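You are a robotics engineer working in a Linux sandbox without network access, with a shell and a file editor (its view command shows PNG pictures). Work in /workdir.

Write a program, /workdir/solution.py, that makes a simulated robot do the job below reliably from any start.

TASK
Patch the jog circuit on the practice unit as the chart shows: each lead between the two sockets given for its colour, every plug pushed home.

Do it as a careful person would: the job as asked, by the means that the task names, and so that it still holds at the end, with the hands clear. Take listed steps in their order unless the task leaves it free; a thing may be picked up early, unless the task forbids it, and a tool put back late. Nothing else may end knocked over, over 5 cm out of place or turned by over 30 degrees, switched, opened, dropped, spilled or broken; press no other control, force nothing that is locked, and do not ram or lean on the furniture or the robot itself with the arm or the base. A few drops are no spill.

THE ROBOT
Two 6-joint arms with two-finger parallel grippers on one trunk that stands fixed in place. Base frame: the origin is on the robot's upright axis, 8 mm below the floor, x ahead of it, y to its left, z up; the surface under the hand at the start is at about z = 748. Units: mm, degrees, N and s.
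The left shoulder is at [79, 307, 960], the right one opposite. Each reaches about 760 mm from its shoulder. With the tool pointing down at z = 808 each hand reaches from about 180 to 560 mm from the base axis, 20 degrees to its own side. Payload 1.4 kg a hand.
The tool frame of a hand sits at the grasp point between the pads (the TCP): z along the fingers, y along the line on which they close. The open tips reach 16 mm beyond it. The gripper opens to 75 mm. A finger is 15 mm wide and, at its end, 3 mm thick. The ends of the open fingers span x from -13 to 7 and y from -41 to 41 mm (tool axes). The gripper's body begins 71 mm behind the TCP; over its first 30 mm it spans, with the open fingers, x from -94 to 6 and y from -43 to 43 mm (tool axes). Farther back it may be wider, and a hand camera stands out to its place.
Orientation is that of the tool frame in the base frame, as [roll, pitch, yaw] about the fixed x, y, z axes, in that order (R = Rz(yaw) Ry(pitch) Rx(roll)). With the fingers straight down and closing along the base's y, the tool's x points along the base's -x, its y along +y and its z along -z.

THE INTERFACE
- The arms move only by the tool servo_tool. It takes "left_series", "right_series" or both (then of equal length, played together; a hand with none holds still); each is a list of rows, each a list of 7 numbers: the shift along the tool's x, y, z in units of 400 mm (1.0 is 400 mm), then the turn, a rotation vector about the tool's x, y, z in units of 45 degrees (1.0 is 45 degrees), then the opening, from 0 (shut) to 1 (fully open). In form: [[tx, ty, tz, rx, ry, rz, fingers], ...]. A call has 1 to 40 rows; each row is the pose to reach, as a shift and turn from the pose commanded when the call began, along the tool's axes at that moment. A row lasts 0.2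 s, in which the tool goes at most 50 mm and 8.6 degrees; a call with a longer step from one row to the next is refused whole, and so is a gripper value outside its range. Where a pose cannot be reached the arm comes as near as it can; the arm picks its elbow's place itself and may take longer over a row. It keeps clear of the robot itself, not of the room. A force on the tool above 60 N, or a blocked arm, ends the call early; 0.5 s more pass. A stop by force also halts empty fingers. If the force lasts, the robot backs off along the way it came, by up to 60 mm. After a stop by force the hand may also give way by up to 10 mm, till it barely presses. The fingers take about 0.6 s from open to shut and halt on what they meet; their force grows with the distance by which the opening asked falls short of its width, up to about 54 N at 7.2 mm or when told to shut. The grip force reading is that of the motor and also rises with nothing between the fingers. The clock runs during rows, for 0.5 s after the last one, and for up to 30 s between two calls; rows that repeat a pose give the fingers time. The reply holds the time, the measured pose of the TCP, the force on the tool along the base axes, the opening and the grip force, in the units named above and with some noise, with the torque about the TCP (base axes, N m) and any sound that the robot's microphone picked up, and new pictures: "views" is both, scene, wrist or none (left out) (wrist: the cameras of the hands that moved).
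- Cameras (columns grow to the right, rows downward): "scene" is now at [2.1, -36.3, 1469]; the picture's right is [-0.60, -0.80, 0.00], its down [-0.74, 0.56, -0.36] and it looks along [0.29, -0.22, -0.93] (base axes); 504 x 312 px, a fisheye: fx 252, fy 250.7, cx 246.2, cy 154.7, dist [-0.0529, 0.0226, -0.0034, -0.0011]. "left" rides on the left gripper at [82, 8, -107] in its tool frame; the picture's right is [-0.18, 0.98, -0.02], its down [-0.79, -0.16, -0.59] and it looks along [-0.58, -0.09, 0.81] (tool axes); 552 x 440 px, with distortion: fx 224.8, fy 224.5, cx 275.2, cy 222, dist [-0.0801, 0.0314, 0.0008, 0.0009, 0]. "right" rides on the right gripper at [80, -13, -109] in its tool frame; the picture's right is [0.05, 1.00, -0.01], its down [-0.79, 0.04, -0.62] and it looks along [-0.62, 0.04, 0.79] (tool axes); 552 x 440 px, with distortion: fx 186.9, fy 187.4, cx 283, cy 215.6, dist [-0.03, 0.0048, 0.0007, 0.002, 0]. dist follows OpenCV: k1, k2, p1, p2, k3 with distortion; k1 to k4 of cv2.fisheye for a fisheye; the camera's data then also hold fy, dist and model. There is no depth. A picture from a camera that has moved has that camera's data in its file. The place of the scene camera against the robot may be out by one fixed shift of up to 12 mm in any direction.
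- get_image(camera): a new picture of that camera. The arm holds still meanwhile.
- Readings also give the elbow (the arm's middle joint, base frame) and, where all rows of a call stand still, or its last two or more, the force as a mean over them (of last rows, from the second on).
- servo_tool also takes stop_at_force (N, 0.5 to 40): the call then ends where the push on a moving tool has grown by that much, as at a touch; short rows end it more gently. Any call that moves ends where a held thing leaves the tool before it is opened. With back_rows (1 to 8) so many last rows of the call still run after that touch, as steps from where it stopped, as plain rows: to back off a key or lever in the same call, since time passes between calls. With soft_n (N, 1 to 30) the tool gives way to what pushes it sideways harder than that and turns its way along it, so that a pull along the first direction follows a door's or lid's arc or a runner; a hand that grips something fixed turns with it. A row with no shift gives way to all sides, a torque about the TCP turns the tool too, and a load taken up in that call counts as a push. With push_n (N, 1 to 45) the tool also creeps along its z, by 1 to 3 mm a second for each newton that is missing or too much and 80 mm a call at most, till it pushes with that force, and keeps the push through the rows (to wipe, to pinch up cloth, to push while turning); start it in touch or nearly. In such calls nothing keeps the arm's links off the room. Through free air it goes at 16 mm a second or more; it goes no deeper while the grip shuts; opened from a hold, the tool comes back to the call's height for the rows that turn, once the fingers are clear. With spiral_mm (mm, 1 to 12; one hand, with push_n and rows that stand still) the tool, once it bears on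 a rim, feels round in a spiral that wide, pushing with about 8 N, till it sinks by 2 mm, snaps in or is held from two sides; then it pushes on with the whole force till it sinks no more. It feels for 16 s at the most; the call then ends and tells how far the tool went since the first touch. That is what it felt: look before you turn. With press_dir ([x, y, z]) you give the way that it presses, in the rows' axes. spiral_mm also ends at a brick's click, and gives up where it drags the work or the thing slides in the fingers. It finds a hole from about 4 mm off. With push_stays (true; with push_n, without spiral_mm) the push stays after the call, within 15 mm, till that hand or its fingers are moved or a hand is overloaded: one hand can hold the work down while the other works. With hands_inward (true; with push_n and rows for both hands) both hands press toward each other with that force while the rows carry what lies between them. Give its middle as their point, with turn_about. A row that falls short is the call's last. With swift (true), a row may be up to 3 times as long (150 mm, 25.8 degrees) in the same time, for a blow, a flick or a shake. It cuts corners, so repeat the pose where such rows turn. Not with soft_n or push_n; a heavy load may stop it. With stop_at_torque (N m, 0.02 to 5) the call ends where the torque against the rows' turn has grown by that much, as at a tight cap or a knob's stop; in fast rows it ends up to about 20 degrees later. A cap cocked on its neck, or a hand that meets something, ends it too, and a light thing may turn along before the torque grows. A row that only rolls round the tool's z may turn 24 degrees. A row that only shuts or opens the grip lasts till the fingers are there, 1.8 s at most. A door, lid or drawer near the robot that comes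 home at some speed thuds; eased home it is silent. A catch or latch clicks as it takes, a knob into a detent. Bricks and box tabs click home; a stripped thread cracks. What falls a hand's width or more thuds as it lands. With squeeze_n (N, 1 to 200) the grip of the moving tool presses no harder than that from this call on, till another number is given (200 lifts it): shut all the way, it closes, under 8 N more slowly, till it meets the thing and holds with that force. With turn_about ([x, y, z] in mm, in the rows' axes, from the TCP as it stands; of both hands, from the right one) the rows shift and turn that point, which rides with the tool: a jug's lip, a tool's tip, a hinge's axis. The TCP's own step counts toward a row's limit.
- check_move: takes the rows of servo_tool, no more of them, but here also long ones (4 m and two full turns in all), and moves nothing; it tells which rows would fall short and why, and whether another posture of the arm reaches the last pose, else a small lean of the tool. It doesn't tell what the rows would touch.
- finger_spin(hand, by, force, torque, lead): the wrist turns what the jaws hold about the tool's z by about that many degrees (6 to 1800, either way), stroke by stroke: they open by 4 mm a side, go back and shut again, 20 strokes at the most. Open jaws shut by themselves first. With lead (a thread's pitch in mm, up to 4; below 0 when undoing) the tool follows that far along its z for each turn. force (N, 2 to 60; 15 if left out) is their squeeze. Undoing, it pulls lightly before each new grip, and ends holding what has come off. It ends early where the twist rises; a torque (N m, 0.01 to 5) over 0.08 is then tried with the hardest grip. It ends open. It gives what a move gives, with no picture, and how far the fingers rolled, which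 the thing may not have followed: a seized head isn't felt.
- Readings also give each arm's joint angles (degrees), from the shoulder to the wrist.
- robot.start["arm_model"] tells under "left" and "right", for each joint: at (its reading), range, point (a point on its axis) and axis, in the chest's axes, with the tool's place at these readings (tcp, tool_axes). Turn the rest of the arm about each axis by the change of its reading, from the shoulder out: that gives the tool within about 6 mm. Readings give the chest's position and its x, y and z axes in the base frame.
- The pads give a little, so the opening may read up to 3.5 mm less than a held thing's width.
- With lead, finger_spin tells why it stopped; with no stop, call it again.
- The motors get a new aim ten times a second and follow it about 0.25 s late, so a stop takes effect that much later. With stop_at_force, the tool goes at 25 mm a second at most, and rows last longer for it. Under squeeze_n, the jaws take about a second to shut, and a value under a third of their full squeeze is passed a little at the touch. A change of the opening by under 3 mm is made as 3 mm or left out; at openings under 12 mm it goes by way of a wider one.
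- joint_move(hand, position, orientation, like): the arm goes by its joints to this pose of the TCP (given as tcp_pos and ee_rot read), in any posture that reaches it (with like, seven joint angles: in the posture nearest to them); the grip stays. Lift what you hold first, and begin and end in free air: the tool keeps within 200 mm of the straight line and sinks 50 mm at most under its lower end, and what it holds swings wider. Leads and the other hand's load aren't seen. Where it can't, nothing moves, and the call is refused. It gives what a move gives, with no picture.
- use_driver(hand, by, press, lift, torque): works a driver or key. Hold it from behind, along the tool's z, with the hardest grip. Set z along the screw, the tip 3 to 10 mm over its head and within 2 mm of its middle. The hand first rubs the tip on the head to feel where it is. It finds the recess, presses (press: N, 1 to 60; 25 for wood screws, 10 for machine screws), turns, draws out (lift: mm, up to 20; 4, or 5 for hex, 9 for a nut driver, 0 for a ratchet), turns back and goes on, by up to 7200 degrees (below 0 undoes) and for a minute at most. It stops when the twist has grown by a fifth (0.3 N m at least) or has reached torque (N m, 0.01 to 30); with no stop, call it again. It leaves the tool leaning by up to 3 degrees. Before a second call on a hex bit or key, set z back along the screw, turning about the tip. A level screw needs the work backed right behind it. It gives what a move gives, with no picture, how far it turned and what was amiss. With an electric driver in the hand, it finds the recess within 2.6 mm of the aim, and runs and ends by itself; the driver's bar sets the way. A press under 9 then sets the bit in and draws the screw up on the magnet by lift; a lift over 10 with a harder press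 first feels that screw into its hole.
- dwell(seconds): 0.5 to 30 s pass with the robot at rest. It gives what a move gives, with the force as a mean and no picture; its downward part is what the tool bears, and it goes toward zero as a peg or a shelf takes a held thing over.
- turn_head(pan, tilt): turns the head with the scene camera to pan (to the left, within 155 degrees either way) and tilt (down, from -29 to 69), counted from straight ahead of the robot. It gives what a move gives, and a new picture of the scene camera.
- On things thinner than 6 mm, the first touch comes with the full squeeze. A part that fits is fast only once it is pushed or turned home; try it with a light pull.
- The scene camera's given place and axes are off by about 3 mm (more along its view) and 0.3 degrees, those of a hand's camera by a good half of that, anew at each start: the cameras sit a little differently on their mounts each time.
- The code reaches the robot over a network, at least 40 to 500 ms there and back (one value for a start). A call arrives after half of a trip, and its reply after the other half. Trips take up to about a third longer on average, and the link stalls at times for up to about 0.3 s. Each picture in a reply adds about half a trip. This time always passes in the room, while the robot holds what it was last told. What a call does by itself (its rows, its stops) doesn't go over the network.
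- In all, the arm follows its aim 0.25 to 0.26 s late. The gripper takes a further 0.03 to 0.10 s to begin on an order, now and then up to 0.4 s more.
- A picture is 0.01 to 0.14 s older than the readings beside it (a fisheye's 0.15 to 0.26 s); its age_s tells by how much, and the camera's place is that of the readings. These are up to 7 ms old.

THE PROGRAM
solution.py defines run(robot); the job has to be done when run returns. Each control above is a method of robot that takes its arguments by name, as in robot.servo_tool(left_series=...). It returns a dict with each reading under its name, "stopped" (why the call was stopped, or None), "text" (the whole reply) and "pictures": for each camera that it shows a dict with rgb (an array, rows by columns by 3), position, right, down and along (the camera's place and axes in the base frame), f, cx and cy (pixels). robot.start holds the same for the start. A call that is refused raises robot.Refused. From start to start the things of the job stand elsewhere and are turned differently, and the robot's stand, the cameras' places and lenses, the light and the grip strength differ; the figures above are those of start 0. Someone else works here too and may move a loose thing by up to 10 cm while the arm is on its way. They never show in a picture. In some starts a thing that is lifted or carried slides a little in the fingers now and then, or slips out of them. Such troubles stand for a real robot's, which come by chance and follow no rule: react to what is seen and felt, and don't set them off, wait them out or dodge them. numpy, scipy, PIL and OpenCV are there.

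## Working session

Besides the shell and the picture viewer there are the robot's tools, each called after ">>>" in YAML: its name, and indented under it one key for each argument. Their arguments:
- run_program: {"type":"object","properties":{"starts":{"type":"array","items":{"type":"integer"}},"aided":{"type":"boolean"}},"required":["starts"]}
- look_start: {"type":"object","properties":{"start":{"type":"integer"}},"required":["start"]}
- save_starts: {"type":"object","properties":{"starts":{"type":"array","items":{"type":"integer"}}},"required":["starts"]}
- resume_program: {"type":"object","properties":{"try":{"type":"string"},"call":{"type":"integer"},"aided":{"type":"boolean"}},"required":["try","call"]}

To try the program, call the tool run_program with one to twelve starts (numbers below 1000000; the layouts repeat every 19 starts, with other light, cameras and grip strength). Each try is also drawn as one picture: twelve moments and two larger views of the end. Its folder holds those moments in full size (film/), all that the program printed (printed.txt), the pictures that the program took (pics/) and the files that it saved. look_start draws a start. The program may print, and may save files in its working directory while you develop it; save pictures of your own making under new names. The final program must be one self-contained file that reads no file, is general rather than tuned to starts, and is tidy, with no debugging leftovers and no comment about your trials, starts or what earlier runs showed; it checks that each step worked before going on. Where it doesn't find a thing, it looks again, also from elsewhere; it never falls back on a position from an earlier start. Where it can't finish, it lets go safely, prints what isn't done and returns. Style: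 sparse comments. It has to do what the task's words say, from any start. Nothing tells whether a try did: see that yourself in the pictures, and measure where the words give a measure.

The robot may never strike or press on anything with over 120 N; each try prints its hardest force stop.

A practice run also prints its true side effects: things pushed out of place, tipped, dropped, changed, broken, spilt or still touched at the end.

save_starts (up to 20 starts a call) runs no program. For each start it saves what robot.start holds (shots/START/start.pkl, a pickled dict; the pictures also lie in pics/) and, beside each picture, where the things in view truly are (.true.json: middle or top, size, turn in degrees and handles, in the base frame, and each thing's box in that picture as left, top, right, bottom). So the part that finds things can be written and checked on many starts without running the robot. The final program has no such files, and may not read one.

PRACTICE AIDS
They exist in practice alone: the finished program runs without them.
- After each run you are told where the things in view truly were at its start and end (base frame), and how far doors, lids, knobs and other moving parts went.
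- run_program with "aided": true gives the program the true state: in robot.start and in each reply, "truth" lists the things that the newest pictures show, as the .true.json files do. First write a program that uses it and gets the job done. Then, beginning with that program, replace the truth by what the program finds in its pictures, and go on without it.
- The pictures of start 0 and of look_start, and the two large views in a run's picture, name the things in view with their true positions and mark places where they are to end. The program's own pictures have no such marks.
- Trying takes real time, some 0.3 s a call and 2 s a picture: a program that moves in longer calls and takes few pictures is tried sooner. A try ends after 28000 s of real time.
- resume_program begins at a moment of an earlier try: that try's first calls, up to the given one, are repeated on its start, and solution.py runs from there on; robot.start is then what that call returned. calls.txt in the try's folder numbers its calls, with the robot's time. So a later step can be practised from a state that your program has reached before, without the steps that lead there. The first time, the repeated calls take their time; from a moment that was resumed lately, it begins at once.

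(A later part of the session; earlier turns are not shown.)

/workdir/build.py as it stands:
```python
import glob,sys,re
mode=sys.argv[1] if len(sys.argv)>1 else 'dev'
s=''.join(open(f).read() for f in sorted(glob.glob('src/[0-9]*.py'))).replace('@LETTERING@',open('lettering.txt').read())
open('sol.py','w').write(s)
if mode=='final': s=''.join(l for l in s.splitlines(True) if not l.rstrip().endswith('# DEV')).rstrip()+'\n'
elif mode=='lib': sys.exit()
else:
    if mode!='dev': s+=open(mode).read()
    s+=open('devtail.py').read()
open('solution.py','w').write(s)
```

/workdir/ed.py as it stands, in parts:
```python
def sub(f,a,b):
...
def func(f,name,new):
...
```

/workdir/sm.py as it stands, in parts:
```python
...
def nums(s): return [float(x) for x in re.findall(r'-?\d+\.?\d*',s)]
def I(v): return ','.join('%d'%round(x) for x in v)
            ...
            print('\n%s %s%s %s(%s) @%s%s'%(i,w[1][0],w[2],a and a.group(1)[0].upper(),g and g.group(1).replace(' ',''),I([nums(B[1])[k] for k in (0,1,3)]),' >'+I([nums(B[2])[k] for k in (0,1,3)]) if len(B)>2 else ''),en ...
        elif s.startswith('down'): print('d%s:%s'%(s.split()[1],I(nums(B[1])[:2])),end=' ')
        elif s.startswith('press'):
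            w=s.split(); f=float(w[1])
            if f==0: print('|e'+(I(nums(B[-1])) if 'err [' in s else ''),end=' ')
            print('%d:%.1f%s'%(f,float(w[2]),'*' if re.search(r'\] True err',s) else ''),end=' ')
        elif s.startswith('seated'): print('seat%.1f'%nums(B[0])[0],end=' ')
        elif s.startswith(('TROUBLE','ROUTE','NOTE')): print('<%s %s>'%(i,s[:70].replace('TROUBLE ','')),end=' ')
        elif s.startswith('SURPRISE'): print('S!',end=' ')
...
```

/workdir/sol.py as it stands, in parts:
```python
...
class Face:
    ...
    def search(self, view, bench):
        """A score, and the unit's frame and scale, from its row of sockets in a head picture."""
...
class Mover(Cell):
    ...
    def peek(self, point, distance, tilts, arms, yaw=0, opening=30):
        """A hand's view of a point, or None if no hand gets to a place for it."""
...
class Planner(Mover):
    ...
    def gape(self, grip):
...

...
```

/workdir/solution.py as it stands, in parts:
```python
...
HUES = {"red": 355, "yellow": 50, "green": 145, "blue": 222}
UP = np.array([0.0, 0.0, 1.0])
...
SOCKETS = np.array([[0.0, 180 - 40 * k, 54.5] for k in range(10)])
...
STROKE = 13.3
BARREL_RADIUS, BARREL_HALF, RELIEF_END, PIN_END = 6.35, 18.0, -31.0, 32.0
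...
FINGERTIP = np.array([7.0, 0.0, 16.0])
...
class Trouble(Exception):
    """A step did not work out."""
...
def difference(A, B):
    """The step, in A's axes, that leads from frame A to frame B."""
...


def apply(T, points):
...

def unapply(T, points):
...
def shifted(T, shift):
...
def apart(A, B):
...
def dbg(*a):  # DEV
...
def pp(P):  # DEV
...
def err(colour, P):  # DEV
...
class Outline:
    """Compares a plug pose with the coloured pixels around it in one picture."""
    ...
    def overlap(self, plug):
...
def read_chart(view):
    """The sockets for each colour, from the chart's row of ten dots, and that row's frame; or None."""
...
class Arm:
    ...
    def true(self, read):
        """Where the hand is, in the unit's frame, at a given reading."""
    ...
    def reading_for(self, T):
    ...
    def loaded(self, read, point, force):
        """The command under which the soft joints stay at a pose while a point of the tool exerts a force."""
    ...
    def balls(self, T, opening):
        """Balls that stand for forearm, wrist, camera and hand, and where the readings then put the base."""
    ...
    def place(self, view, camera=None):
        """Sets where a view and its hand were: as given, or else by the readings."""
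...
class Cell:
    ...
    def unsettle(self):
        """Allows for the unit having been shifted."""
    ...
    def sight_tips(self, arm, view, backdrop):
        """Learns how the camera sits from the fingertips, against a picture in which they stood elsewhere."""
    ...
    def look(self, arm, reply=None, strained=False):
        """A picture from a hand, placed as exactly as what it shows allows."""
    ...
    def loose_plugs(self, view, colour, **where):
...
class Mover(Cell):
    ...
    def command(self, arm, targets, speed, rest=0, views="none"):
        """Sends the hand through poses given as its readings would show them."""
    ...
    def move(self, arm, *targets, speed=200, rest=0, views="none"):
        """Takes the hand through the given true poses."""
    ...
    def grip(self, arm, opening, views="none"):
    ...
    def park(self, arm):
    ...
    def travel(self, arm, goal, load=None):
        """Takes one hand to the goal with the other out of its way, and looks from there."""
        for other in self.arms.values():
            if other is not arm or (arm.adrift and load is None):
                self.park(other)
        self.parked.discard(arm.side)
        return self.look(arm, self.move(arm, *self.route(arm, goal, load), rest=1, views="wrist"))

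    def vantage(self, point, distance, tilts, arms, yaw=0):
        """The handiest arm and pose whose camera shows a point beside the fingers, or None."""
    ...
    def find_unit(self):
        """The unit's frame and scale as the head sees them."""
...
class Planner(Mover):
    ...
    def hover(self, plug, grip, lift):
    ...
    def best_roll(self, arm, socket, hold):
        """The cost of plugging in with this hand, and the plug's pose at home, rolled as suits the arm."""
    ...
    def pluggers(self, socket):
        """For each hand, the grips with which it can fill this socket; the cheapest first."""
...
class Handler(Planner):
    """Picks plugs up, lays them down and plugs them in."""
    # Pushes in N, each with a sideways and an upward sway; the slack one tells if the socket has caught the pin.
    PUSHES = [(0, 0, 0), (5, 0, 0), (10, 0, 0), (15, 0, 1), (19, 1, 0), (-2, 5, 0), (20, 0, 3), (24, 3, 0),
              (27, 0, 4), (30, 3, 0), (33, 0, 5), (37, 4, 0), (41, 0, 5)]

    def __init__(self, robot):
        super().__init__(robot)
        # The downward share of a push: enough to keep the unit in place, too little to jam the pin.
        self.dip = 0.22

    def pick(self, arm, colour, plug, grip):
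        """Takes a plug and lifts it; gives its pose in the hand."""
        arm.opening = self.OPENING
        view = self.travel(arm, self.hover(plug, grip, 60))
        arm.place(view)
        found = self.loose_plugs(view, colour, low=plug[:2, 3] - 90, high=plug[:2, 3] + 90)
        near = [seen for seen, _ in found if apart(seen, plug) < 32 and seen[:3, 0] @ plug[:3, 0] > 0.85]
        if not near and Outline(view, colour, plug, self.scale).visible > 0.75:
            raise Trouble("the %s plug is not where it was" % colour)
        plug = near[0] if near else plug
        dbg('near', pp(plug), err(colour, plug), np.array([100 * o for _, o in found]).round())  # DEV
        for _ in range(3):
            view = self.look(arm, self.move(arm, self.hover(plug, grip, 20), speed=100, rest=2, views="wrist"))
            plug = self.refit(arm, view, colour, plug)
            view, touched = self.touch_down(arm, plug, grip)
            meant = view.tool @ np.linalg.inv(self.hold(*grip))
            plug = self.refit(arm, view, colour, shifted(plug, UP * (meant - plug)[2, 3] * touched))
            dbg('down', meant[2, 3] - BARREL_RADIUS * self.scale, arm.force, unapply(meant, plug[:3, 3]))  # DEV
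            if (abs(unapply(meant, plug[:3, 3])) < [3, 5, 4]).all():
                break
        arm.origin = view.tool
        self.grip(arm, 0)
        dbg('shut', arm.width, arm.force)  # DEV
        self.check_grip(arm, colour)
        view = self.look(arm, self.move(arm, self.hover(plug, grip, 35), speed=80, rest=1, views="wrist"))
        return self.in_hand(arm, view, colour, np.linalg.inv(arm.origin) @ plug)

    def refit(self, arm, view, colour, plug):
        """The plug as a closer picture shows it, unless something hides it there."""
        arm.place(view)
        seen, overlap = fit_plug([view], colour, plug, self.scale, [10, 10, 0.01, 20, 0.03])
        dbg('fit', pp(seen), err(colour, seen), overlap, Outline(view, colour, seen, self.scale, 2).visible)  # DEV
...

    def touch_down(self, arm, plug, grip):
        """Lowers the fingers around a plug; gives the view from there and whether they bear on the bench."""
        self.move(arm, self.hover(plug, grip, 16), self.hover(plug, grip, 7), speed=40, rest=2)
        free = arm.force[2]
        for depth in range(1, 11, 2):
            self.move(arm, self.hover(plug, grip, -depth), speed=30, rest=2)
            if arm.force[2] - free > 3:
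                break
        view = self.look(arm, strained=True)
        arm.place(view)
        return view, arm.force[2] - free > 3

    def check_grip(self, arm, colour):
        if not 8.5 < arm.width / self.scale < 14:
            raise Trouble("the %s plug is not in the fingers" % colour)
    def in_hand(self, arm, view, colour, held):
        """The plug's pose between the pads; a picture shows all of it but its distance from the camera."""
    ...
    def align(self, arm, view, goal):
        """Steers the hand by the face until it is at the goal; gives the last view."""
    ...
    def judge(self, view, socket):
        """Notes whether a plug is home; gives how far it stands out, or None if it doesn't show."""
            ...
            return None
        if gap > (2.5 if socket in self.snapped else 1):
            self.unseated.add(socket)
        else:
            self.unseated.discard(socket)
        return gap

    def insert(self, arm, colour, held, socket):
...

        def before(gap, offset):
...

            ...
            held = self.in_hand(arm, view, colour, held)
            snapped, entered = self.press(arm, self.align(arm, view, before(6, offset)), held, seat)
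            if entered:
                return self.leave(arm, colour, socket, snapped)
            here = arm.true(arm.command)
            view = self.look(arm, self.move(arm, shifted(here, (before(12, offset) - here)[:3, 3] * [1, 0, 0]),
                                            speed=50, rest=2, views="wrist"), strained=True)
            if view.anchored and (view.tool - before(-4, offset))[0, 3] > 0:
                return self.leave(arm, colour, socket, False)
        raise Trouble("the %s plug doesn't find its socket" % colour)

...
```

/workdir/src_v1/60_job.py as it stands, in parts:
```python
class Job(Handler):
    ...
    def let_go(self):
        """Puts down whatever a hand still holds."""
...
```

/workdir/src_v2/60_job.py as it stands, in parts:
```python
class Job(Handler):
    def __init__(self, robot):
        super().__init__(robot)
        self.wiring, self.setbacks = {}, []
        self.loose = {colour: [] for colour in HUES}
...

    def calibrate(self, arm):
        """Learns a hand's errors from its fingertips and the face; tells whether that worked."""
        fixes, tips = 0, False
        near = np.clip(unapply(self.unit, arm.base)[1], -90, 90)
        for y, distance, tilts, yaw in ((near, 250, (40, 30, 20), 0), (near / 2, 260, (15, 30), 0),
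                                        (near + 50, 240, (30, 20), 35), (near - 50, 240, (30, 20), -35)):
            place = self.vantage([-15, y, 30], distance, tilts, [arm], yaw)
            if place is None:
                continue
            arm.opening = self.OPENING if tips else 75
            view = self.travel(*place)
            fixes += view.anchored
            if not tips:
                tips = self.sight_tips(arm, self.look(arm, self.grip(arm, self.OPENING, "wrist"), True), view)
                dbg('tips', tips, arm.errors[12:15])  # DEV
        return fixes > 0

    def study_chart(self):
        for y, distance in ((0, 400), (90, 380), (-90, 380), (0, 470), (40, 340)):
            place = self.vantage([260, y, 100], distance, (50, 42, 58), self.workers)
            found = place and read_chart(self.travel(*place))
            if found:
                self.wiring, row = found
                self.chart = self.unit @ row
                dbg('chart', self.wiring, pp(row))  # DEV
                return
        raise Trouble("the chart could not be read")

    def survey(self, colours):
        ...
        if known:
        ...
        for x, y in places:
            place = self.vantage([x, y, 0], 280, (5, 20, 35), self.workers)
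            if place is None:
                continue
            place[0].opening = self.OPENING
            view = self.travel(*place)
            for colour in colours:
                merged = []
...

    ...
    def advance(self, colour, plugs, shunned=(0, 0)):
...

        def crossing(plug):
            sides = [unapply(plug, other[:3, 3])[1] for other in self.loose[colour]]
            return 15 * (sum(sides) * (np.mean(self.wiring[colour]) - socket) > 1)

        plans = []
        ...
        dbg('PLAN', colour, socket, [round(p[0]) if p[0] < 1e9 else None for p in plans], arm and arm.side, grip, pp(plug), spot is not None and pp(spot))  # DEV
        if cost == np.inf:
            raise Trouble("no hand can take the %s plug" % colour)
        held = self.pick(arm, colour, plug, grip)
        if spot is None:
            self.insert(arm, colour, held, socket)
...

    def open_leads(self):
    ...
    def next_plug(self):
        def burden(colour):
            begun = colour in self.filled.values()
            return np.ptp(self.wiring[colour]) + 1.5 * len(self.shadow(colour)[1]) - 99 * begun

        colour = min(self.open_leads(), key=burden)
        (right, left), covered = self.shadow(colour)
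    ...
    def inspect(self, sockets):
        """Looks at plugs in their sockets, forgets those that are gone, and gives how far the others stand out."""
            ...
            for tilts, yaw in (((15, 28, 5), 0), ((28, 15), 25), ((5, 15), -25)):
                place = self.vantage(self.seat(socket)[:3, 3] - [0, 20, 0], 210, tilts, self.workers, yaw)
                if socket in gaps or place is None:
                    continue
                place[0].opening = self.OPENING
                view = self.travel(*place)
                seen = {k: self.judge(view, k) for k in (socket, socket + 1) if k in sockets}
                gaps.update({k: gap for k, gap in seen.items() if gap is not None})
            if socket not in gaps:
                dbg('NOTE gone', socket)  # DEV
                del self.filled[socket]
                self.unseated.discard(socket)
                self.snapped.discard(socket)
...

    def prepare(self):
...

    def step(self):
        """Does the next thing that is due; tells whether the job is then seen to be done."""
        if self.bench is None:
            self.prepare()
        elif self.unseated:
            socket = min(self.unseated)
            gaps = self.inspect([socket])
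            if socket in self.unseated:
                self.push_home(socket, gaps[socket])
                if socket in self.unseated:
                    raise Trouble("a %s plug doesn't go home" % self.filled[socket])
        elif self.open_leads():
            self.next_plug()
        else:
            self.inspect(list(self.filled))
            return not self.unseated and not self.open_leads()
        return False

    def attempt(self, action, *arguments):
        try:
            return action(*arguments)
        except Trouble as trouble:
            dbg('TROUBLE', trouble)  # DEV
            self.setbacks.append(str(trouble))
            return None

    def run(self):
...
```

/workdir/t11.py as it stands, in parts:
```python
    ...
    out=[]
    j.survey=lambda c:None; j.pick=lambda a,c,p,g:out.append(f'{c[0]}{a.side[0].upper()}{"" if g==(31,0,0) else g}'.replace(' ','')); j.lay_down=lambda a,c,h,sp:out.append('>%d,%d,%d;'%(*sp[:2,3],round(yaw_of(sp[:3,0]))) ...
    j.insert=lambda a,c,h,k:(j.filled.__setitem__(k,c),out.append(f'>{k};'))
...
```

```bash
cd /workdir && cat > p3.py <<'E'
from ed import *
sub('55','''    PUSHES = [(0, 0, 0), (5, 0, 0), (10, 0, 0), (15, 0, 1), (19, 1, 0), (-2, 5, 0), (20, 0, 3), (24, 3, 0),
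              (27, 0, 4), (30, 3, 0), (33, 0, 5), (37, 4, 0), (41, 0, 5)]
''','''    PUSHES = [(0, 0, 0), (5, 0, 0), (11, 0, 0), (15, 0, 1), (19, 1, 0), (-2, 5, 0), (21, 0, 3), (24, 3, 0),
              (27, 0, 3), (30, 3, 0), (33, 0, 4), (37, 4, 0), (41, 0, 5)]
    # The downward share of a push: enough to keep the unit in place, too little to jam the pin.
    DIP = 0.22
''')
sub('55','''        # The downward share of a push: enough to keep the unit in place, too little to jam the pin.
        self.dip = 0.22
''','''        self.shoved = 0
''')
func('55','pick','''
    def pick(self, arm, colour, plug, grip):
        """Takes a plug and lifts it; gives its pose in the hand."""
        arm.opening = self.gape(grip)
        view = self.travel(arm, self.hover(plug, grip, 60))
        arm.place(view)
        found = self.loose_plugs(view, colour, low=plug[:2, 3] - 90, high=plug[:2, 3] + 90)
        near = [seen for seen, _ in found if apart(seen, plug) < 25 and seen[:3, 0] @ plug[:3, 0] > 0.85]
        if not near and Outline(view, colour, plug, self.scale).overlap(plug) < 0.15:
            raise Trouble("the %s plug is not where it was" % colour)
        plug = near[0] if near else plug
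        dbg('near', pp(plug), err(colour, plug), np.array([100 * o for _, o in found]).round())  # DEV
        for _ in range(3):
            view = self.look(arm, self.move(arm, self.hover(plug, grip, 20), speed=60, rest=2, views="wrist"))
            plug = self.refit(arm, view, colour, plug)
            view, rise = self.touch_down(arm, plug, grip)
            meant = view.tool @ np.linalg.inv(self.hold(*grip))
            plug = shifted(plug, UP * rise)
            if plug[2, 3] > BARREL_RADIUS + 6:
                raise Trouble("something is in the way at the %s plug" % colour)
            plug = self.refit(arm, view, colour, plug)
            dbg('down', meant[2, 3] - BARREL_RADIUS * self.scale, arm.force, unapply(meant, plug[:3, 3]))  # DEV
            if (abs(unapply(meant, plug[:3, 3])) < [3.5, 4, 5]).all():
                break
        arm.origin = view.tool
        self.grip(arm, 0)
        dbg('shut', arm.width, arm.force)  # DEV
        self.check_grip(arm, colour)
        view = self.look(arm, self.move(arm, self.hover(plug, grip, 35), speed=80, rest=1, views="wrist"))
        return self.in_hand(arm, view, colour, np.linalg.inv(arm.origin) @ plug)
''')
func('55','touch_down','''
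    def touch_down(self, arm, plug, grip):
        """Lowers the fingers around a plug; gives the view from there and how much sooner than meant they bore."""
        self.move(arm, self.hover(plug, grip, 16), self.hover(plug, grip, 8), speed=40, rest=2)
        free = min(arm.force[2], 6)
        for depth in range(1, 11, 2):
            if arm.force[2] - free < 3:
                self.move(arm, self.hover(plug, grip, -depth), speed=30, rest=2)
        view = self.look(arm, strained=True)
        arm.place(view)
        tips = apply(view.tool, [FINGERTIP + [0, side * (arm.width / 2 + 2), 0] for side in (-1, 1)])
        rise = tips[:, 2].min() - 1.4 + BARREL_RADIUS * self.scale - plug[2, 3]
        return view, rise * (arm.force[2] - free >= 3)
''')
func('55','press','''
    def press(self, arm, view, held, seat, limit):
        """Pushes a plug on with growing force, up to a limit; tells whether the socket has caught it."""
        start, aim, pin = view.tool, arm.true(arm.command), apply(held, [PIN_END * self.scale, 0, 0])
        way, stroke = (seat - start @ held)[0, 3], STROKE * self.scale
        gone, trim, lead = np.zeros(3), np.zeros(3), arm.true(arm.read)[0, 3]
        caught = self.snap_heard = False

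        def pushing(force, sway=(0, 0)):
            ahead = np.clip(gone[0], way - stroke + 1, way + 3) + 3
            load = trim + [force, sway[0], sway[1] - (self.DIP + 0.1) * force]
            return arm.loaded(arm.reading_for(shifted(aim, [ahead, 0, 0])), pin, self.unit[:3, :3] @ load)

        for force, *sway in self.PUSHES:
            if force > limit:
                continue
            # The arm stops as blocked when it lags too far for long, so the hardest pushes are brief.
            steady = next(less for less in range(force, -9, -1) if apart(pushing(less), arm.reading_for(aim)) < 108)
            targets = [pushing(force, sway), pushing(force, -np.array(sway)), pushing(steady)]
            speed = 240 if force > 30 else 120 if force else 25
            reply = self.command(arm, targets if force > 11 else targets[:1], speed, 2, "wrist")
            view = self.look(arm, reply, strained=True)
            seen, felt = (view.tool - start)[:3, 3], arm.true(arm.read)[0, 3] - lead - 0.22 * steady
            trusted = view.anchored and seen[0] < min(way + 8, felt + 10)
            gone = seen if trusted else gone
            slid = felt - (gone[0] if trusted else way)
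            dbg('press', force, stroke - way + seen[0], seen, difference(start, view.tool)[3:], view.anchored, slid, steady, -arm.force @ self.unit[:3, :3], self.snap_heard, err(self.colour, view.tool @ held))  # DEV
            if slid > 5:
                dbg('NOTE slid', round(slid))  # DEV
                self.unsettle(slid)
                self.shoved, limit = self.shoved + slid, 0
            astray = np.hypot(*gone[1:]) > 6.5
            caught |= force < 0 and not astray and way - gone[0] < stroke + 1
            if self.snap_heard or reply["short"] or astray or (not trusted and slid <= 5):
                break
            exerted = -arm.force @ self.unit[:3, :3]
            if force > 5:
                trim = np.clip(trim - 0.4 * np.array([0, exerted[1], exerted[2] + self.DIP * exerted[0]]), -6, 6)
        self.command(arm, [arm.reading_for(shifted(aim, np.clip(gone + [1, 0, 0], -8, [way + 8, 8, 8])))], 150, 1)
        return caught or self.snap_heard
''')
func('55','leave','''
    def leave(self, arm, colour, socket):
        """Lets go of a plug in its socket and sees how it sits."""
        self.filled[socket], self.presses[socket] = colour, self.presses.get(socket, 0) + 1
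        self.unseated.add(socket)
        if self.snap_heard:
            self.snapped.add(socket)
        self.grip(arm, 24)
        here = arm.true(arm.command)
        self.judge(self.look(arm, self.move(arm, shifted(here, [-4, 0, 25]), shifted(here, [-10, 0, 55]), speed=90,
                                            rest=2, views="wrist")), socket)
''')
sub('55','''        if gap > (2.5 if socket in self.snapped else 1):
            self.unseated.add(socket)
        else:
            self.unseated.discard(socket)
''','''        if gap < 2.5 if socket in self.snapped else gap < 0.7 and self.presses[socket] > 1:
            self.unseated.discard(socket)
        else:
            self.unseated.add(socket)
''')
sub('55','''            snapped, entered = self.press(arm, self.align(arm, view, before(6, offset)), held, seat)
            if entered:
                return self.leave(arm, colour, socket, snapped)
''','''            if self.press(arm, self.align(arm, view, before(7, offset)), held, seat, 11 if self.shoved else 27):
                return self.leave(arm, colour, socket)
''')
sub('55','''            view = self.look(arm, self.move(arm, shifted(here, (before(12, offset) - here)[:3, 3] * [1, 0, 0]),
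''','''            view = self.look(arm, self.move(arm, shifted(here, (before(15, offset) - here)[:3, 3] * [1, 0, 0]),
''')
sub('55','''            if view.anchored and (view.tool - before(-4, offset))[0, 3] > 0:
                return self.leave(arm, colour, socket, False)
''','''            if view.anchored and (view.tool - before(0, offset))[0, 3] > 0:
                return self.leave(arm, colour, socket)
''')
func('55','push_home','''
    def press_again(self, arm, tilt, socket, gap, limit):
        """Takes a new grip on a plug that stands out of its socket and presses it."""
        colour = self.filled[socket]
        self.colour = colour  # DEV
        dbg('PLAN', colour, socket, [0], arm.side, (tilt, 'again', limit), pp(self.seat(socket)), False)  # DEV
        hold = shifted(self.hold(tilt), [-1, 0, -1])
        _, seat = self.best_roll(arm, socket, hold)
        goal = shifted(seat @ hold, [-max(gap, 0), 0, 0])
        arm.opening = 26
        view = self.align(arm, self.travel(arm, shifted(goal, [-8, 0, 45])), shifted(goal, [-2, 0, 20]))
        self.align(arm, view, goal)
        arm.origin = arm.true(arm.command)
        view = self.look(arm, self.grip(arm, 0, "wrist"), strained=True)
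        self.check_grip(arm, colour)
        self.press(arm, view, np.linalg.inv(hold), seat, limit)
        self.leave(arm, colour, socket)

    def hold_down(self, arm, perch):
        """Bears on the unit with shut fingertips."""
        self.move(arm, shifted(perch, -4 * UP), speed=40, rest=2)
        rest = arm.read
        for force in (12, 24, 33, 40):
            target = arm.loaded(arm.reading_for(perch), FINGERTIP, self.unit[:3, :3] @ [-0.12, 0, -1] * force)
            if apart(target, rest) > 100:
                break
            reply = self.command(arm, [target], 80, 2)
            dbg('NOTE brace', force, unapply(self.unit, apply(arm.read, FINGERTIP)) - unapply(self.unit, apply(rest, FINGERTIP)), -arm.force @ self.unit[:3, :3])  # DEV
            if reply["short"] or np.hypot(*(apply(arm.read, FINGERTIP) - apply(rest, FINGERTIP))[:2]) > 10:
                arm.mishaps.append(perch)
                raise Trouble("the %s hand finds no hold on the unit" % arm.side)

    def push_home(self, socket, gap):
        """Presses a plug again; the other hand holds the unit if that has given way or the push is a hard one."""
        hard = self.shoved > 0 or self.presses[socket] > 1
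        bracing = self.bracing(socket) if hard else None
        if self.shoved > (42 if bracing else 30):
            raise Trouble("the unit gives way before the %s plug goes home" % self.filled[socket])
        if bracing is None:
            _, arm, tilt = min(((grips[0][0], arm, grips[0][1][0]) for arm, grips in self.pluggers(socket).items()),
                               key=lambda option: option[0])
            return self.press_again(arm, tilt, socket, gap, 27 + 3.5 * self.presses[socket])
        arm, tilt, holder, perch = bracing
        holder.opening = 0
        self.travel(holder, shifted(perch, 30 * UP))
        try:
            self.bystander = holder.balls(perch, 0)
            self.hold_down(holder, perch)
            self.press_again(arm, tilt, socket, gap, 41)
        finally:
            holder.opening = 15
            self.command(holder, [holder.reading_for(shifted(perch, lift * UP)) for lift in (0, 25)], 80)
            self.bystander = holder.balls(shifted(perch, 25 * UP), 15)
            try:
                self.let_go(arm)
                self.park(arm)
            finally:
                self.bystander = None
''')
sub('45','''            if other is not arm or (arm.adrift and load is None):
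''','''            if arm.adrift and load is None if other is arm else self.bystander is None:
''')

func('60','calibrate','''
    def calibrate(self, arm):
        """Learns a hand's errors from its fingertips and the face; tells whether that worked."""
        fixes, tips = 0, False
        near = np.clip(unapply(self.unit, arm.base)[1], -90, 90)
        for y, distance, tilts, yaw in ((near, 250, (40, 30, 20), 0), (near / 2, 260, (15, 30), 0),
                                        (near + 50, 240, (30, 20), 35), (near - 50, 240, (30, 20), -35)):
            view = self.peek([-15, y, 30], distance, tilts, [arm], yaw, 30 if tips else 75)
            fixes += bool(view and view.anchored)
            if view and not tips:
                tips = self.sight_tips(arm, self.look(arm, self.grip(arm, 30, "wrist"), True), view)
                dbg('tips', tips, arm.errors[12:15])  # DEV
        return fixes > 0

    def confirm_unit(self):
        """Makes sure of where the unit stands, if need be with the head."""
        for y in (0, 60, -60):
            view = self.peek([-15, y, 30], 260, (30, 20, 40), self.workers)
            if view and view.anchored:
                return
            for arm in self.arms.values():
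                self.park(arm)
            self.find_unit(measured=True)
            self.unsettle()
        raise Trouble("the unit's face is not to be seen")
''')
sub('60','''            place = self.vantage([260, y, 100], distance, (50, 42, 58), self.workers)
            found = place and read_chart(self.travel(*place))
''','''            view = self.peek([260, y, 100], distance, (50, 42, 58), self.workers)
            found = view and read_chart(view)
''')
sub('60','''            place = self.vantage([x, y, 0], 280, (5, 20, 35), self.workers)
            if place is None:
                continue
            place[0].opening = self.OPENING
            view = self.travel(*place)
''','''            view = self.peek([x, y, 0], 280, (5, 20, 35), self.workers)
            if view is None:
                continue
''')
sub('60','''                place = self.vantage(self.seat(socket)[:3, 3] - [0, 20, 0], 210, tilts, self.workers, yaw)
                if socket in gaps or place is None:
                    continue
                place[0].opening = self.OPENING
                view = self.travel(*place)
                seen = {k: self.judge(view, k) for k in (socket, socket + 1) if k in sockets}
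''','''                if socket in gaps:
                    break
                view = self.peek(self.seat(socket)[:3, 3] - [0, 20, 0], 210, tilts, self.workers, yaw)
                seen = {k: self.judge(view, k) for k in (socket, socket + 1) if view and k in sockets}
''')
sub('60','                del self.filled[socket]\n','                del self.filled[socket], self.presses[socket]\n')
sub('60','''        def crossing(plug):
            sides = [unapply(plug, other[:3, 3])[1] for other in self.loose[colour]]
            return 15 * (sum(sides) * (np.mean(self.wiring[colour]) - socket) > 1)
''','''        def leaving(plug):
            """A cost for the mate that stays behind near the face or the bench's edge."""
            return sum(0.6 * max(0, other[0, 3] + 85) + max(0, -135 - other[0, 3]) for other in self.loose[colour]
                       if other is not plug and other[0, 3] < 0)
''')
s=open('src/60_job.py').read().replace('crossing(plug)','leaving(plug)'); open('src/60_job.py','w').write(s)
sub('60','''            begun = colour in self.filled.values()
            return np.ptp(self.wiring[colour]) + 1.5 * len(self.shadow(colour)[1]) - 99 * begun
''','''            begun = colour in self.filled.values()
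            covered = np.mean([len(self.shadow(colour, margin)[1]) for margin in range(20, 101, 10)])
            return np.ptp(self.wiring[colour]) + 2 * covered - 99 * begun
''')
func('60','shadow','''
    def shadow(self, colour, margin=40):
        """The stretch of bench that a lead will hang over, and the other leads' plugs that lie there."""
        right, left = np.sort(SOCKETS[self.wiring[colour], 1] * self.scale) + [-margin, margin]
        return (right, left), [(other, plug) for other in HUES if other != colour
                               for plug in self.loose[other] if right < plug[1, 3] < left and plug[0, 3] < 0]
''')
func('60','step','''
    def step(self):
        """Does the next thing that is due; tells whether the job is then seen to be done."""
        if self.bench is None:
            self.prepare()
        if self.in_doubt:
            self.confirm_unit()
            self.in_doubt = False
        # Hard pushes wait until all plugs are in, unless the unit has to be held anyway.
        due = [k for k in self.unseated if self.presses[k] < 2 + (self.shoved > 0) or not self.open_leads()]
        if due:
            socket = min(due, key=lambda k: (self.presses[k], -self.shoved * k))
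            gaps = self.inspect([socket])
            if socket in self.unseated:
                self.push_home(socket, gaps[socket])
                if socket in self.unseated and self.presses[socket] > 2:
                    raise Trouble("a %s plug doesn't go home" % self.filled[socket])
        elif self.open_leads():
            self.next_plug()
        else:
            self.inspect(list(self.filled))
            return not self.unseated and not self.open_leads()
        return False
'''.replace('key=lambda k: (self.presses[k], -self.shoved * k)','key=self.presses.get'))
sub('60','self.wiring, self.setbacks = {}, []','self.wiring, self.setbacks, self.in_doubt = {}, [], False')
sub('60','''            self.setbacks.append(str(trouble))
''','''            self.setbacks.append(str(trouble))
            self.in_doubt = True
''')
sub('60','''        held = self.pick(arm, colour, plug, grip)
''','''        arm.mishaps.append(self.hover(plug, grip, 0))
        held = self.pick(arm, colour, plug, grip)
        arm.mishaps.pop()
''')
sub('60','''        if cost == np.inf:
            raise Trouble("no hand can take''','''        if cost == np.inf:
            raise Trouble("no hand can take''')
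E
python3 p3.py; python3 build.py dev; grep -n "OPENING\|self.dip" solution.py; sed -i 's/g==(31,0,0)/g==(31,0,0,0)/' t11.py; timeout 550 python3 t11.py
```

```text
0 9 bR(31,8,0,0)>3; bR>1; yR>7; yR>8; rL(14,0,180,0)>-70,240,-105; rL>0; rL(14,13,180,0)>-70,240,-105; rL(37,0,0,0)>6; gR(14,0,180,0)>-70,-200,75; gR>9; gR(14,0,180,0)>-70,-220,75; gR>2; 
3 9 bL>3; bL>1; yL(31,-8,-14,0)>7; yL>8; rL(14,0,180,0)>-70,240,-60; rL>0; rL(14,0,180,0)>-70,240,-60; rL>6; gR(14,0,180,0)>-70,-220,105; gR>9; gR(28,0,180,0)>-70,-240,105; gR>2; 
6 11 yL(37,-8,0,0)>7; yL>8; bL(26,0,0,0)>3; bL>1; rL(14,0,180,0)>-70,280,-60; rL>0; rL(28,13,180,0)>-70,240,-60; rL>6; gR(14,0,180,0)>-70,-260,105; gR>9; gR(14,-13,180,0)>-70,-260,-45; gL>2; 
7 10 yR(37,0,0,0)>7; yR>8; bL>3; bL(31,16,-14,0)>1; rL(14,0,180,0)>-70,220,-75; rL>0; rL(14,0,180,0)>-70,220,-75; rL>6; gR(28,0,180,0)>-70,-220,105; gR>9; gR(28,-26,180,0)>-70,-220,105; gR>2; 
11 9 bL(31,8,0,0)>3; bL>1; yL>7; yL>8; rL(14,0,180,0)>-70,260,-60; rL>0; rL(14,0,180,0)>-70,260,-60; rL>6; gR(14,0,180,0)>-70,-180,105; gR>9; gR(14,0,180,0)>-70,-200,105; gR>2; 
12 9 bL(31,16,0,0)>3; bL>1; yL>7; yL>8; rL(28,0,180,0)>-95,220,-60; rL>0; rL(28,13,180,0)>-95,220,-60; rL>6; gR(14,0,180,0)>-95,-180,120; gR>9; gL(28,26,180,14)>-95,0,60; gL>2; 
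13 8 yL(14,0,0,0)>-95,220,0; bL>3; bL>1; yR>7; yR>8; rL(14,0,180,0)>-70,260,-105; rL>0; rL(14,0,180,0)>-70,260,-105; rL>6; gR(14,0,180,0)>-70,-220,75; gR>9; gR(14,-13,180,0)>-70,-220,75; gR>2; 
14 6 bR>3; bR>1; yR(26,-16,0,0)>7; yR(31,0,-14,0)>8; rL(14,0,180,0)>-70,260,-105; rL>0; rL(14,0,180,0)>-70,260,-105; rL>6; gR(14,0,180,0)>-70,-200,75; gR>9; gR(14,0,180,0)>-70,-200,75; gR>2; 
15 6 bR(31,0,14,0)>3; bR>1; yR(31,-8,0,0)>7; yR>8; rL(28,0,180,0)>-70,240,-120; rL>0; rL(28,0,180,0)>-70,240,-120; rL>6; gR(28,0,180,0)>-95,-240,60; gR>9; gR(14,0,180,0)>-95,-280,45; gR>2; 
17 6 bL>3; bL>1; yL(26,0,0,0)>7; yL>8; rL(14,0,180,0)>-70,260,-90; rL>0; rL(14,0,180,0)>-70,260,-90; rL>6; gR(28,0,180,0)>-70,-220,90; gR>9; gR(14,0,180,0)>-70,-220,90; gR>2; 
18 6 bR(31,-8,0,0)>3; bR(42,-26,0,0)>-95,-100,-45; bR>1; yR>7; yR(23,0,0,0)>8; rR(23,-8,0,0)>0; rR(31,-16,-14,0)>6; gR(23,-16,27,0)>9; gR(0,-26,22,0)>-70,-260,30; gR>2; 
35 7 bL(14,0,0,0)>-95,-20,0; bL(14,0,0,0)>-95,-200,0; yL(31,0,-27,0)>7; yL(0,13,180,0)>-70,120,30; yL>8; bL>3; bL(26,0,0,0)>1; rL(0,0,180,0)>-95,0,0; rL(23,0,0,0)>0; rL(14,13,180,0)>-95,-200,0; rL>6; gL(26,16,0,0)>9; gL(14,0,0,0)>-70,-240,0; gL>2; 
```

>>> run_program:
  starts: [0,3,13,18]
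  aided: true

```text
start 0: the program ran to its end; ended at 772 s after 319 calls; force stops 0; side effects: none; picture: runs/016_start0/film.png
truly, at the start (base frame, mm): red practice lead middle [665.0, 104.0, 750.0]; red practice plug middle [533.0, 101.0, 754.0], turned 80.0 degrees; red practice plug middle [541.0, 150.0, 754.0], turned 80.0 degrees; yellow practice lead middle [369.0, -19.0, 750.0]; yellow practice plug middle [364.0, 114.0, 754.0], turned -9.0 degrees; yellow practice plug middle [413.0, 106.0, 754.0], turned -9.0 degrees; green practice lead middle [639.0, -490.0, 750.0]; green practice plug middle [537.0, -404.0, 754.0], turned -119.0 degrees; green practice plug middle [513.0, -447.0, 754.0], turned -119.0 degrees; blue practice lead middle [370.0, -211.0, 750.0]; blue practice plug middle [362.0, -344.0, 754.0], turned 8.0 degrees; blue practice plug middle [412.0, -337.0, 754.0], turned 8.0 degrees; practice stop button middle [533.0, -222.0, 852.0], slid to -0.0 (shut 0.0, open 3.0); practice start button middle [531.0, -301.0, 852.0], slid to -0.0 (shut 0.0, open 3.0); practice unit middle [520.0, -143.0, 810.0], turned -92.0 degrees; folded blue work t-shirt middle [560.0, 385.0, 776.0], turned -91.0 degrees
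truly, at the end (base frame, mm): red practice lead middle [351.0, -79.0, 781.0]; red practice plug middle [445.0, -200.0, 802.0], turned -92.0 degrees; yellow practice lead middle [326.0, -238.0, 769.0]; yellow practice plug middle [443.0, -279.0, 802.0], turned -92.0 degrees; yellow practice plug middle [444.0, -239.0, 802.0], turned -92.0 degrees; green practice lead middle [384.0, -440.0, 712.0]; green practice plug middle [442.0, -318.0, 802.0], turned 88.0 degrees; green practice plug middle [384.0, -480.0, 517.0], turned -86.0 degrees; blue practice lead middle [360.0, -88.0, 782.0]; blue practice plug middle [451.0, -2.0, 802.0], turned -91.0 degrees; blue practice plug middle [449.0, -81.0, 802.0], turned 88.0 degrees; red coil middle [152.0, -747.0, 774.0], turned 126.0 degrees; practice start button middle [531.0, -301.0, 852.0], slid to -0.0 (shut 0.0, open 3.0); folded blue work t-shirt middle [560.0, 385.0, 776.0], turned -91.0 degrees; folded blue work t-shirt middle [567.0, 376.0, 757.0], turned -94.0 degrees; practice stop button middle [533.0, -222.0, 852.0], slid to -0.0 (shut 0.0, open 3.0)
truly, parts that move: practice stop button slides from 0 (shut) to 3 (open) mm: -0 at the start, -0 to -0 on the way, -0 at the end; practice start button slides from 0 (shut) to 3 (open) mm: -0 at the start, -0 to -0 on the way, -0 at the end
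[0, 1, 3, 6, 7, 8, 9] 5
Not done: the green lead. Last trouble: the green plug is not in the fingers.

start 3: the program ran to its end; ended at 912 s after 398 calls; force stops 0; side effects: none; picture: runs/016_start3/film.png
truly, at the start (base frame, mm): red practice lead middle [589.0, 452.0, 735.0]; red practice plug middle [470.0, 396.0, 739.0], turned 106.0 degrees; red practice plug middle [456.0, 444.0, 739.0], turned 106.0 degrees; yellow practice lead middle [397.0, 232.0, 735.0]; yellow practice plug middle [361.0, 360.0, 739.0], turned 5.0 degrees; yellow practice plug middle [411.0, 364.0, 739.0], turned 5.0 degrees; green practice lead middle [650.0, -199.0, 735.0]; green practice plug middle [530.0, -142.0, 739.0], turned -104.0 degrees; green practice plug middle [517.0, -191.0, 739.0], turned -104.0 degrees; blue practice lead middle [384.0, 41.0, 735.0]; blue practice plug middle [345.0, -86.0, 739.0], turned -6.0 degrees; blue practice plug middle [395.0, -91.0, 739.0], turned -6.0 degrees; red coil middle [206.0, -489.0, 758.0], turned -177.0 degrees; practice unit middle [515.0, 123.0, 794.0], turned -90.0 degrees; practice stop button middle [530.0, 44.0, 836.0], slid to -0.0 (shut 0.0, open 3.0); practice start button middle [530.0, -34.0, 836.0], slid to -0.0 (shut 0.0, open 3.0)
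truly, at the end (base frame, mm): red practice lead middle [435.0, 14.0, 788.0]; red practice plug middle [373.0, 93.0, 786.0], turned -39.0 degrees; red practice plug middle [557.0, -54.0, 786.0], turned -39.0 degrees; yellow practice lead middle [508.0, -112.0, 761.0]; yellow practice plug middle [618.0, -103.0, 786.0], turned 140.0 degrees; yellow practice plug middle [587.0, -79.0, 786.0], turned -39.0 degrees; green practice lead middle [496.0, -151.0, 749.0]; green practice plug middle [644.0, -133.0, 785.0], turned 141.0 degrees; green practice plug middle [420.0, -1.0, 747.0], turned -176.0 degrees; blue practice lead middle [422.0, -24.0, 752.0]; blue practice plug middle [404.0, 69.0, 786.0], turned 143.0 degrees; blue practice plug middle [466.0, 20.0, 786.0], turned 141.0 degrees; red coil middle [206.0, -489.0, 758.0], turned -177.0 degrees; folded blue work t-shirt middle [554.0, 650.0, 761.0], turned -91.0 degrees; folded blue work t-shirt middle [561.0, 641.0, 741.0], turned -94.0 degrees
truly, parts that move: practice stop button slides from 0 (shut) to 3 (open) mm: -0 at the start, -0 to -0 on the way, -0 at the end; practice start button slides from 0 (shut) to 3 (open) mm: -0 at the start, -0 to -0 on the way, -0 at the end
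[0, 1, 3, 6, 7, 8] 5
Not done: the green lead. Last trouble: no hand reaches socket 10 from the left.

start 13: the program ran to its end; ended at 560 s after 183 calls; force stops 0; side effects: none; picture: runs/016_start13/film.png
truly, at the start (base frame, mm): red practice lead middle [493.0, 229.0, 745.0]; red practice plug middle [357.0, 230.0, 749.0], turned 67.0 degrees; red practice plug middle [376.0, 276.0, 749.0], turned 67.0 degrees; yellow practice lead middle [282.0, 18.0, 746.0]; yellow practice plug middle [306.0, 150.0, 749.0], turned -21.0 degrees; yellow practice plug middle [353.0, 132.0, 749.0], turned -21.0 degrees; green practice lead middle [645.0, -309.0, 745.0]; green practice plug middle [515.0, -281.0, 749.0], turned -91.0 degrees; green practice plug middle [514.0, -331.0, 749.0], turned -91.0 degrees; blue practice lead middle [323.0, -74.0, 745.0]; blue practice plug middle [360.0, -202.0, 749.0], turned 27.0 degrees; blue practice plug middle [404.0, -179.0, 749.0], turned 27.0 degrees; practice stop button middle [561.0, -95.0, 849.0], slid to -0.0 (shut 0.0, open 3.0); practice start button middle [574.0, -175.0, 849.0], slid to -0.0 (shut 0.0, open 3.0); practice unit middle [533.0, -18.0, 806.0], turned -81.0 degrees; folded blue work t-shirt middle [430.0, 497.0, 771.0], turned -83.0 degrees
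truly, at the end (base frame, mm): red practice lead middle [493.0, 229.0, 745.0]; red practice plug middle [357.0, 230.0, 749.0], turned 67.0 degrees; red practice plug middle [376.0, 276.0, 749.0], turned 67.0 degrees; yellow practice lead middle [312.0, -150.0, 695.0]; green practice lead middle [645.0, -309.0, 745.0]; green practice plug middle [515.0, -281.0, 749.0], turned -91.0 degrees; green practice plug middle [514.0, -331.0, 749.0], turned -91.0 degrees; blue practice lead middle [327.0, 68.0, 771.0]; blue practice plug middle [451.0, 30.0, 798.0], turned 98.0 degrees; blue practice plug middle [438.0, 110.0, 798.0], turned 99.0 degrees; folded blue work t-shirt middle [430.0, 497.0, 771.0], turned -83.0 degrees; folded blue work t-shirt middle [439.0, 490.0, 752.0], turned -85.0 degrees; red coil middle [182.0, -689.0, 771.0], turned -130.0 degrees
truly, parts that move: practice stop button slides from 0 (shut) to 3 (open) mm: -0 at the start, -0 to -0 on the way, -0 at the end; practice start button slides from 0 (shut) to 3 (open) mm: -0 at the start, -0 to -0 on the way, -0 at the end
[1, 3, 7] 5
Not done: the green lead, the red lead, the yellow lead. Last trouble: no hand can take the yellow plug.

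start 18: the program ran to its end; ended at 484 s after 204 calls; force stops 1, the hardest at 60 N; side effects: none; picture: runs/016_start18/film.png
truly, at the start (base frame, mm): red practice lead middle [656.0, -237.0, 739.0]; red practice plug middle [574.0, -135.0, 742.0], turned 28.0 degrees; red practice plug middle [618.0, -111.0, 742.0], turned 28.0 degrees; yellow practice lead middle [312.0, -160.0, 726.0]; yellow practice plug middle [434.0, -114.0, 742.0], turned -83.0 degrees; yellow practice plug middle [440.0, -163.0, 742.0], turned -84.0 degrees; green practice lead middle [307.0, -602.0, 739.0]; green practice plug middle [215.0, -503.0, 742.0], turned -113.0 degrees; green practice plug middle [195.0, -549.0, 742.0], turned -113.0 degrees; blue practice lead middle [262.0, -280.0, 739.0]; blue practice plug middle [181.0, -384.0, 742.0], turned -27.0 degrees; blue practice plug middle [226.0, -407.0, 742.0], turned -27.0 degrees; practice stop button middle [404.0, -469.0, 837.0], slid to -0.0 (shut 0.0, open 3.0); practice start button middle [356.0, -528.0, 837.0], slid to -0.0 (shut 0.0, open 3.0); practice unit middle [440.0, -400.0, 796.0], turned -129.0 degrees; wiring chart middle [580.0, -551.0, 866.0], turned -134.0 degrees
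truly, at the end (base frame, mm): red practice lead middle [528.0, -206.0, 792.0]; red practice plug middle [477.0, -232.0, 788.0], turned -124.0 degrees; red practice plug middle [614.0, -55.0, 742.0], turned -26.0 degrees; yellow practice lead middle [223.0, -420.0, 762.0]; yellow practice plug middle [342.0, -462.0, 788.0], turned -122.0 degrees; yellow practice plug middle [320.0, -492.0, 788.0], turned -123.0 degrees; green practice lead middle [306.0, -602.0, 739.0]; green practice plug middle [215.0, -503.0, 742.0], turned -114.0 degrees; green practice plug middle [195.0, -549.0, 742.0], turned -113.0 degrees; blue practice lead middle [344.0, -233.0, 762.0]; blue practice plug middle [461.0, -268.0, 788.0], turned 58.0 degrees; blue practice plug middle [422.0, -333.0, 788.0], turned 58.0 degrees; practice start button middle [384.0, -555.0, 837.0], slid to -0.0 (shut 0.0, open 3.0); practice stop button middle [424.0, -490.0, 837.0], slid to -0.0 (shut 0.0, open 3.0); practice unit middle [451.0, -418.0, 796.0], turned -122.0 degrees; wiring chart middle [586.0, -554.0, 866.0], turned -133.0 degrees
truly, parts that move: practice stop button slides from 0 (shut) to 3 (open) mm: -0 at the start, -0 to -0 on the way, -0 at the end; practice start button slides from 0 (shut) to 3 (open) mm: -0 at the start, -0 to -0 on the way, -0 at the end
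[1, 3, 7] 5
Not done: the green lead, the red lead. Last trouble: the unit gives way before the red plug goes home.
```

```bash
cd /workdir && python3 - <<'E'
s=open('sm.py').read()
s=s.replace("""            print('%d:%.1f%s'%(f,float(w[2]),'*' if re.search(r'\\] True err',s) else ''),end=' ')""","""            sn=re.search(r'\\] True err',s)
            if sn or f in (11,19,27,33,37,41): print('%d:%.0f%s'%(f,float(w[2]),'*' if sn else ''),end=' ')""")
s=s.replace("print('d%s:%s'%(s.split()[1],","print('d%.0f:%s'%(float(s.split()[1]),").replace("I(nums(B[-1])) if","I(nums(B[-1])[:3]) if")
s=s.replace("        elif s.startswith(('TROUBLE'","        elif s.startswith('NOTE brace'): print('B'+I(nums(B[0]))+'/'+I(nums(B[1])),end=' ')\n        elif s.startswith('NOTE settle'): print('<settle>',end=' ')\n        elif s.startswith(('TROUBLE'")
open('sm.py','w').write(s)
E
python3 sm.py 16
```

```text
== 016_start0
25 b3 R(31,8,0,0) @-40,-189,-80 d1:-1,0 |e-1,-1,0 11:7 19:13* seat0.8 
45 b1 R(31,0,0,0) @-106,-188,-88 d0:-1,0 |e-1,-1,1 11:7 15:12* seat0.9 
64 y7 R(31,0,0,0) @-52,237,82 d-1:0,0 |e-2,-1,0 11:7 15:13* seat1.2 
83 y8 R(31,0,0,0) @-118,176,71 d0:-3,1 |e-3,-1,0 11:-2 19:-2 |e-3,-1,0 11:3 19:12* seat1.5 
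115 r0 L(14,0,180,0) @84,292,172 >-70,240,-105 d-4:-2,-1 
130 r0 L(31,0,14,0) @-78,228,-139 d-4:4,0 d-4:-2,0 |e1,1,-1 11:13* seat-0.2 
157 r6 L(37,-16,0,0) @37,236,-25 d-1:2,0 <165 ROUTE tight -4.42> |e-1,0,-1 11:8 19:9 27:15* seat0.2 
181 g9 R(14,0,180,0) @96,-265,152 >-70,-180,75 d-4:0,0 <192 ROUTE tight -5.25> 
205 g9 R(31,0,0,0) @-68,-179,92 d-0:0,1 |e-3,-1,-2 11:7 19:12* seat1.8 
231 g2 R(31,0,0,0) @37,-375,-28 d-1:0,1 <238 the green plug is not in the fingers> 
250 g2 R(31,0,14,0) @44,-371,-13 d-1:-1,0 <258 the green plug is not in the fingers> 
270 g2 R(31,0,0,0) @-86,-369,-21 d1:-1,1 <276 the green plug is not in the fingers> 
288 g2 R(37,0,-14,0) @-85,-371,-25 d1:0,1 <294 the green plug is not in the fingers> 
306 g2 R(31,0,-27,0) @38,-375,-28 d-1:-1,1 <313 the green plug is not in the fingers> 
== 016_start13
20 y7 L(14,0,0,0) @-95,169,60 >-95,220,0 d-2:0,0 
35 b3 R(31,0,0,0) @-138,-147,-72 d-1:0,0 |e-1,-1,-1 11:8 19:10 24:14* seat0.6 
60 b1 R(31,0,0,0) @-93,-128,-70 d-1:1,0 |e-1,-1,-1 11:8 19:10 24:14* seat0.7 
83 y7 R(31,0,0,0) @-92,220,-2 d-1:-1,1 |e2,0,-3 11:3 19:9 27:10 seat-7.3 seat-7.7 
107 y7 R(31,'again',30.5) @-18,-101,0 |e-1,0,0 11:8 19:9 27:14* seat1.8 
135 y8 None(None) @0,-128,-7 <135 no hand can take the yellow plug> 
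145 y8 R(37,8,0,0) @-28,-96,-2 <147 the yellow plug is not where it was> 
157 y8 None(None) @-11,-126,-6 <157 no hand can take the yellow plug> 
168 y8 L(37,0,0,0) @-22,-97,-2 <169 the yellow plug is not where it was> 
180 y8 None(None) @-7,-90,2 <180 no hand can take the yellow plug> 
== 016_start18<10 ROUTE tight -2.07> 
21 b3 R(31,0,14,0) @-104,-132,-77 d-0:-2,1 |e-3,0,0 11:3 19:6 24:11* seat0.9 
46 b1 R(28,-26,0,0) @-153,-142,-72 >-95,-120,-45 d2:-1,-1 
58 b1 R(31,0,0,0) @-95,-118,-47 d-0:-1,0 <65 force on tool passed its lim> |e-3,0,0 11:3 19:7 24:11* seat0.6 <settle> 
85 y7 R(31,0,0,0) @-131,214,47 d-1:-2,0 |e-3,0,0 11:4 19:7 27:11* seat1.4 
110 y8 R(23,0,0,0) @-102,162,62 d-1:0,-1 |e0,0,-1 11:4 19:7 <129 NOTE slid 11> seat-3.5 seat-4.7 
133 y8 R(26,'again',30.5) @-17,-133,0 |e-1,0,-3 11:7 19:7 27:8 <147 NOTE slid 15> seat-2.7 seat-4.1 
151 y8 R(26,'again',34.0) @-17,-133,0 |e1,1,-1 11:9 19:9 27:12 <169 NOTE slid 11> seat-0.1 
173 r0 R(31,-16,0,0) @24,301,149 d2:0,-1 |e2,1,-3 11:8 seat-7.0 seat-6.8 <193 the unit gives way before the red plug goes home> seat-6.8 <195 the unit gives way before the red plug goes home> seat-6.8 <197 the unit gives way before the red plug goes home> seat-6.7 <199 the unit gives way before the red plug goes home> seat-6.8 <201 the unit gives way before the red plug goes home> 
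== 016_start3
20 b3 L(31,0,0,0) @-56,-206,-96 d-2:1,-1 |e0,0,-1 11:7 19:10 27:13 seat-1.3 seat-1.0 
45 b3 L(31,'again',30.5) @-18,59,0 |e0,0,0 11:13 19:13 24:15* seat0.6 
62 b1 L(31,0,0,0) @-114,-197,-67 d-1:0,-1 |e0,0,-1 11:7 19:10 27:13* seat0.3 
86 y7 L(31,-8,-14,0) @-41,233,94 d-0:-1,0 |e-1,0,0 11:6 19:9 27:11 seat0.2 seat-0.8 
110 y7 L(31,'again',30.5) @-18,-98,0 |e1,0,-1 11:13 19:13 27:13 30:15* seat1.6 
129 y8 L(31,0,0,0) @-118,241,83 d-0:-1,0 |e0,1,-1 11:4 19:9 27:14* seat0.7 
154 r0 L(14,0,180,0) @26,275,-164 >-70,240,-60 d-2:-1,0 
170 r0 L(23,0,27,0) @-62,232,-123 d-1:0,1 |e-3,1,1 11:-3 19:-3 |e-3,1,1 11:1 19:6 27:7 seat-2.1 seat-2.9 
206 r0 L(31,'again',30.5) @-18,176,0 |e-1,0,-1 11:10 19:10 27:12* seat-0.2 
224 r6 L(31,0,-27,0) @-108,366,160 d-1:-1,1 |e-3,2,1 11:3 19:7 27:11* seat1.1 
253 g9 R(14,0,180,0) @74,-315,166 >-70,-200,105 d-2:0,-1 
268 g9 R(31,0,0,0) @-71,-198,102 d-2:-1,0 |e-2,-1,-2 11:9 <285 the right hand does not line up with the socket> 
293 g9 R(37,8,0,0) @71,-240,23 d-1:0,0 |e-1,0,-1 11:6 <310 the right hand does not line up with the socket> 
338 g9 R(31,0,0,0) @-108,-17,50 d1:1,0 S! <350 the right hand does not line up with the socket> 
361 g9 R(31,-8,0,0) @-88,-21,79 d0:1,-1 <369 the right hand does not line up with the socket> <395 no hand reaches socket 10 from the left> 
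```

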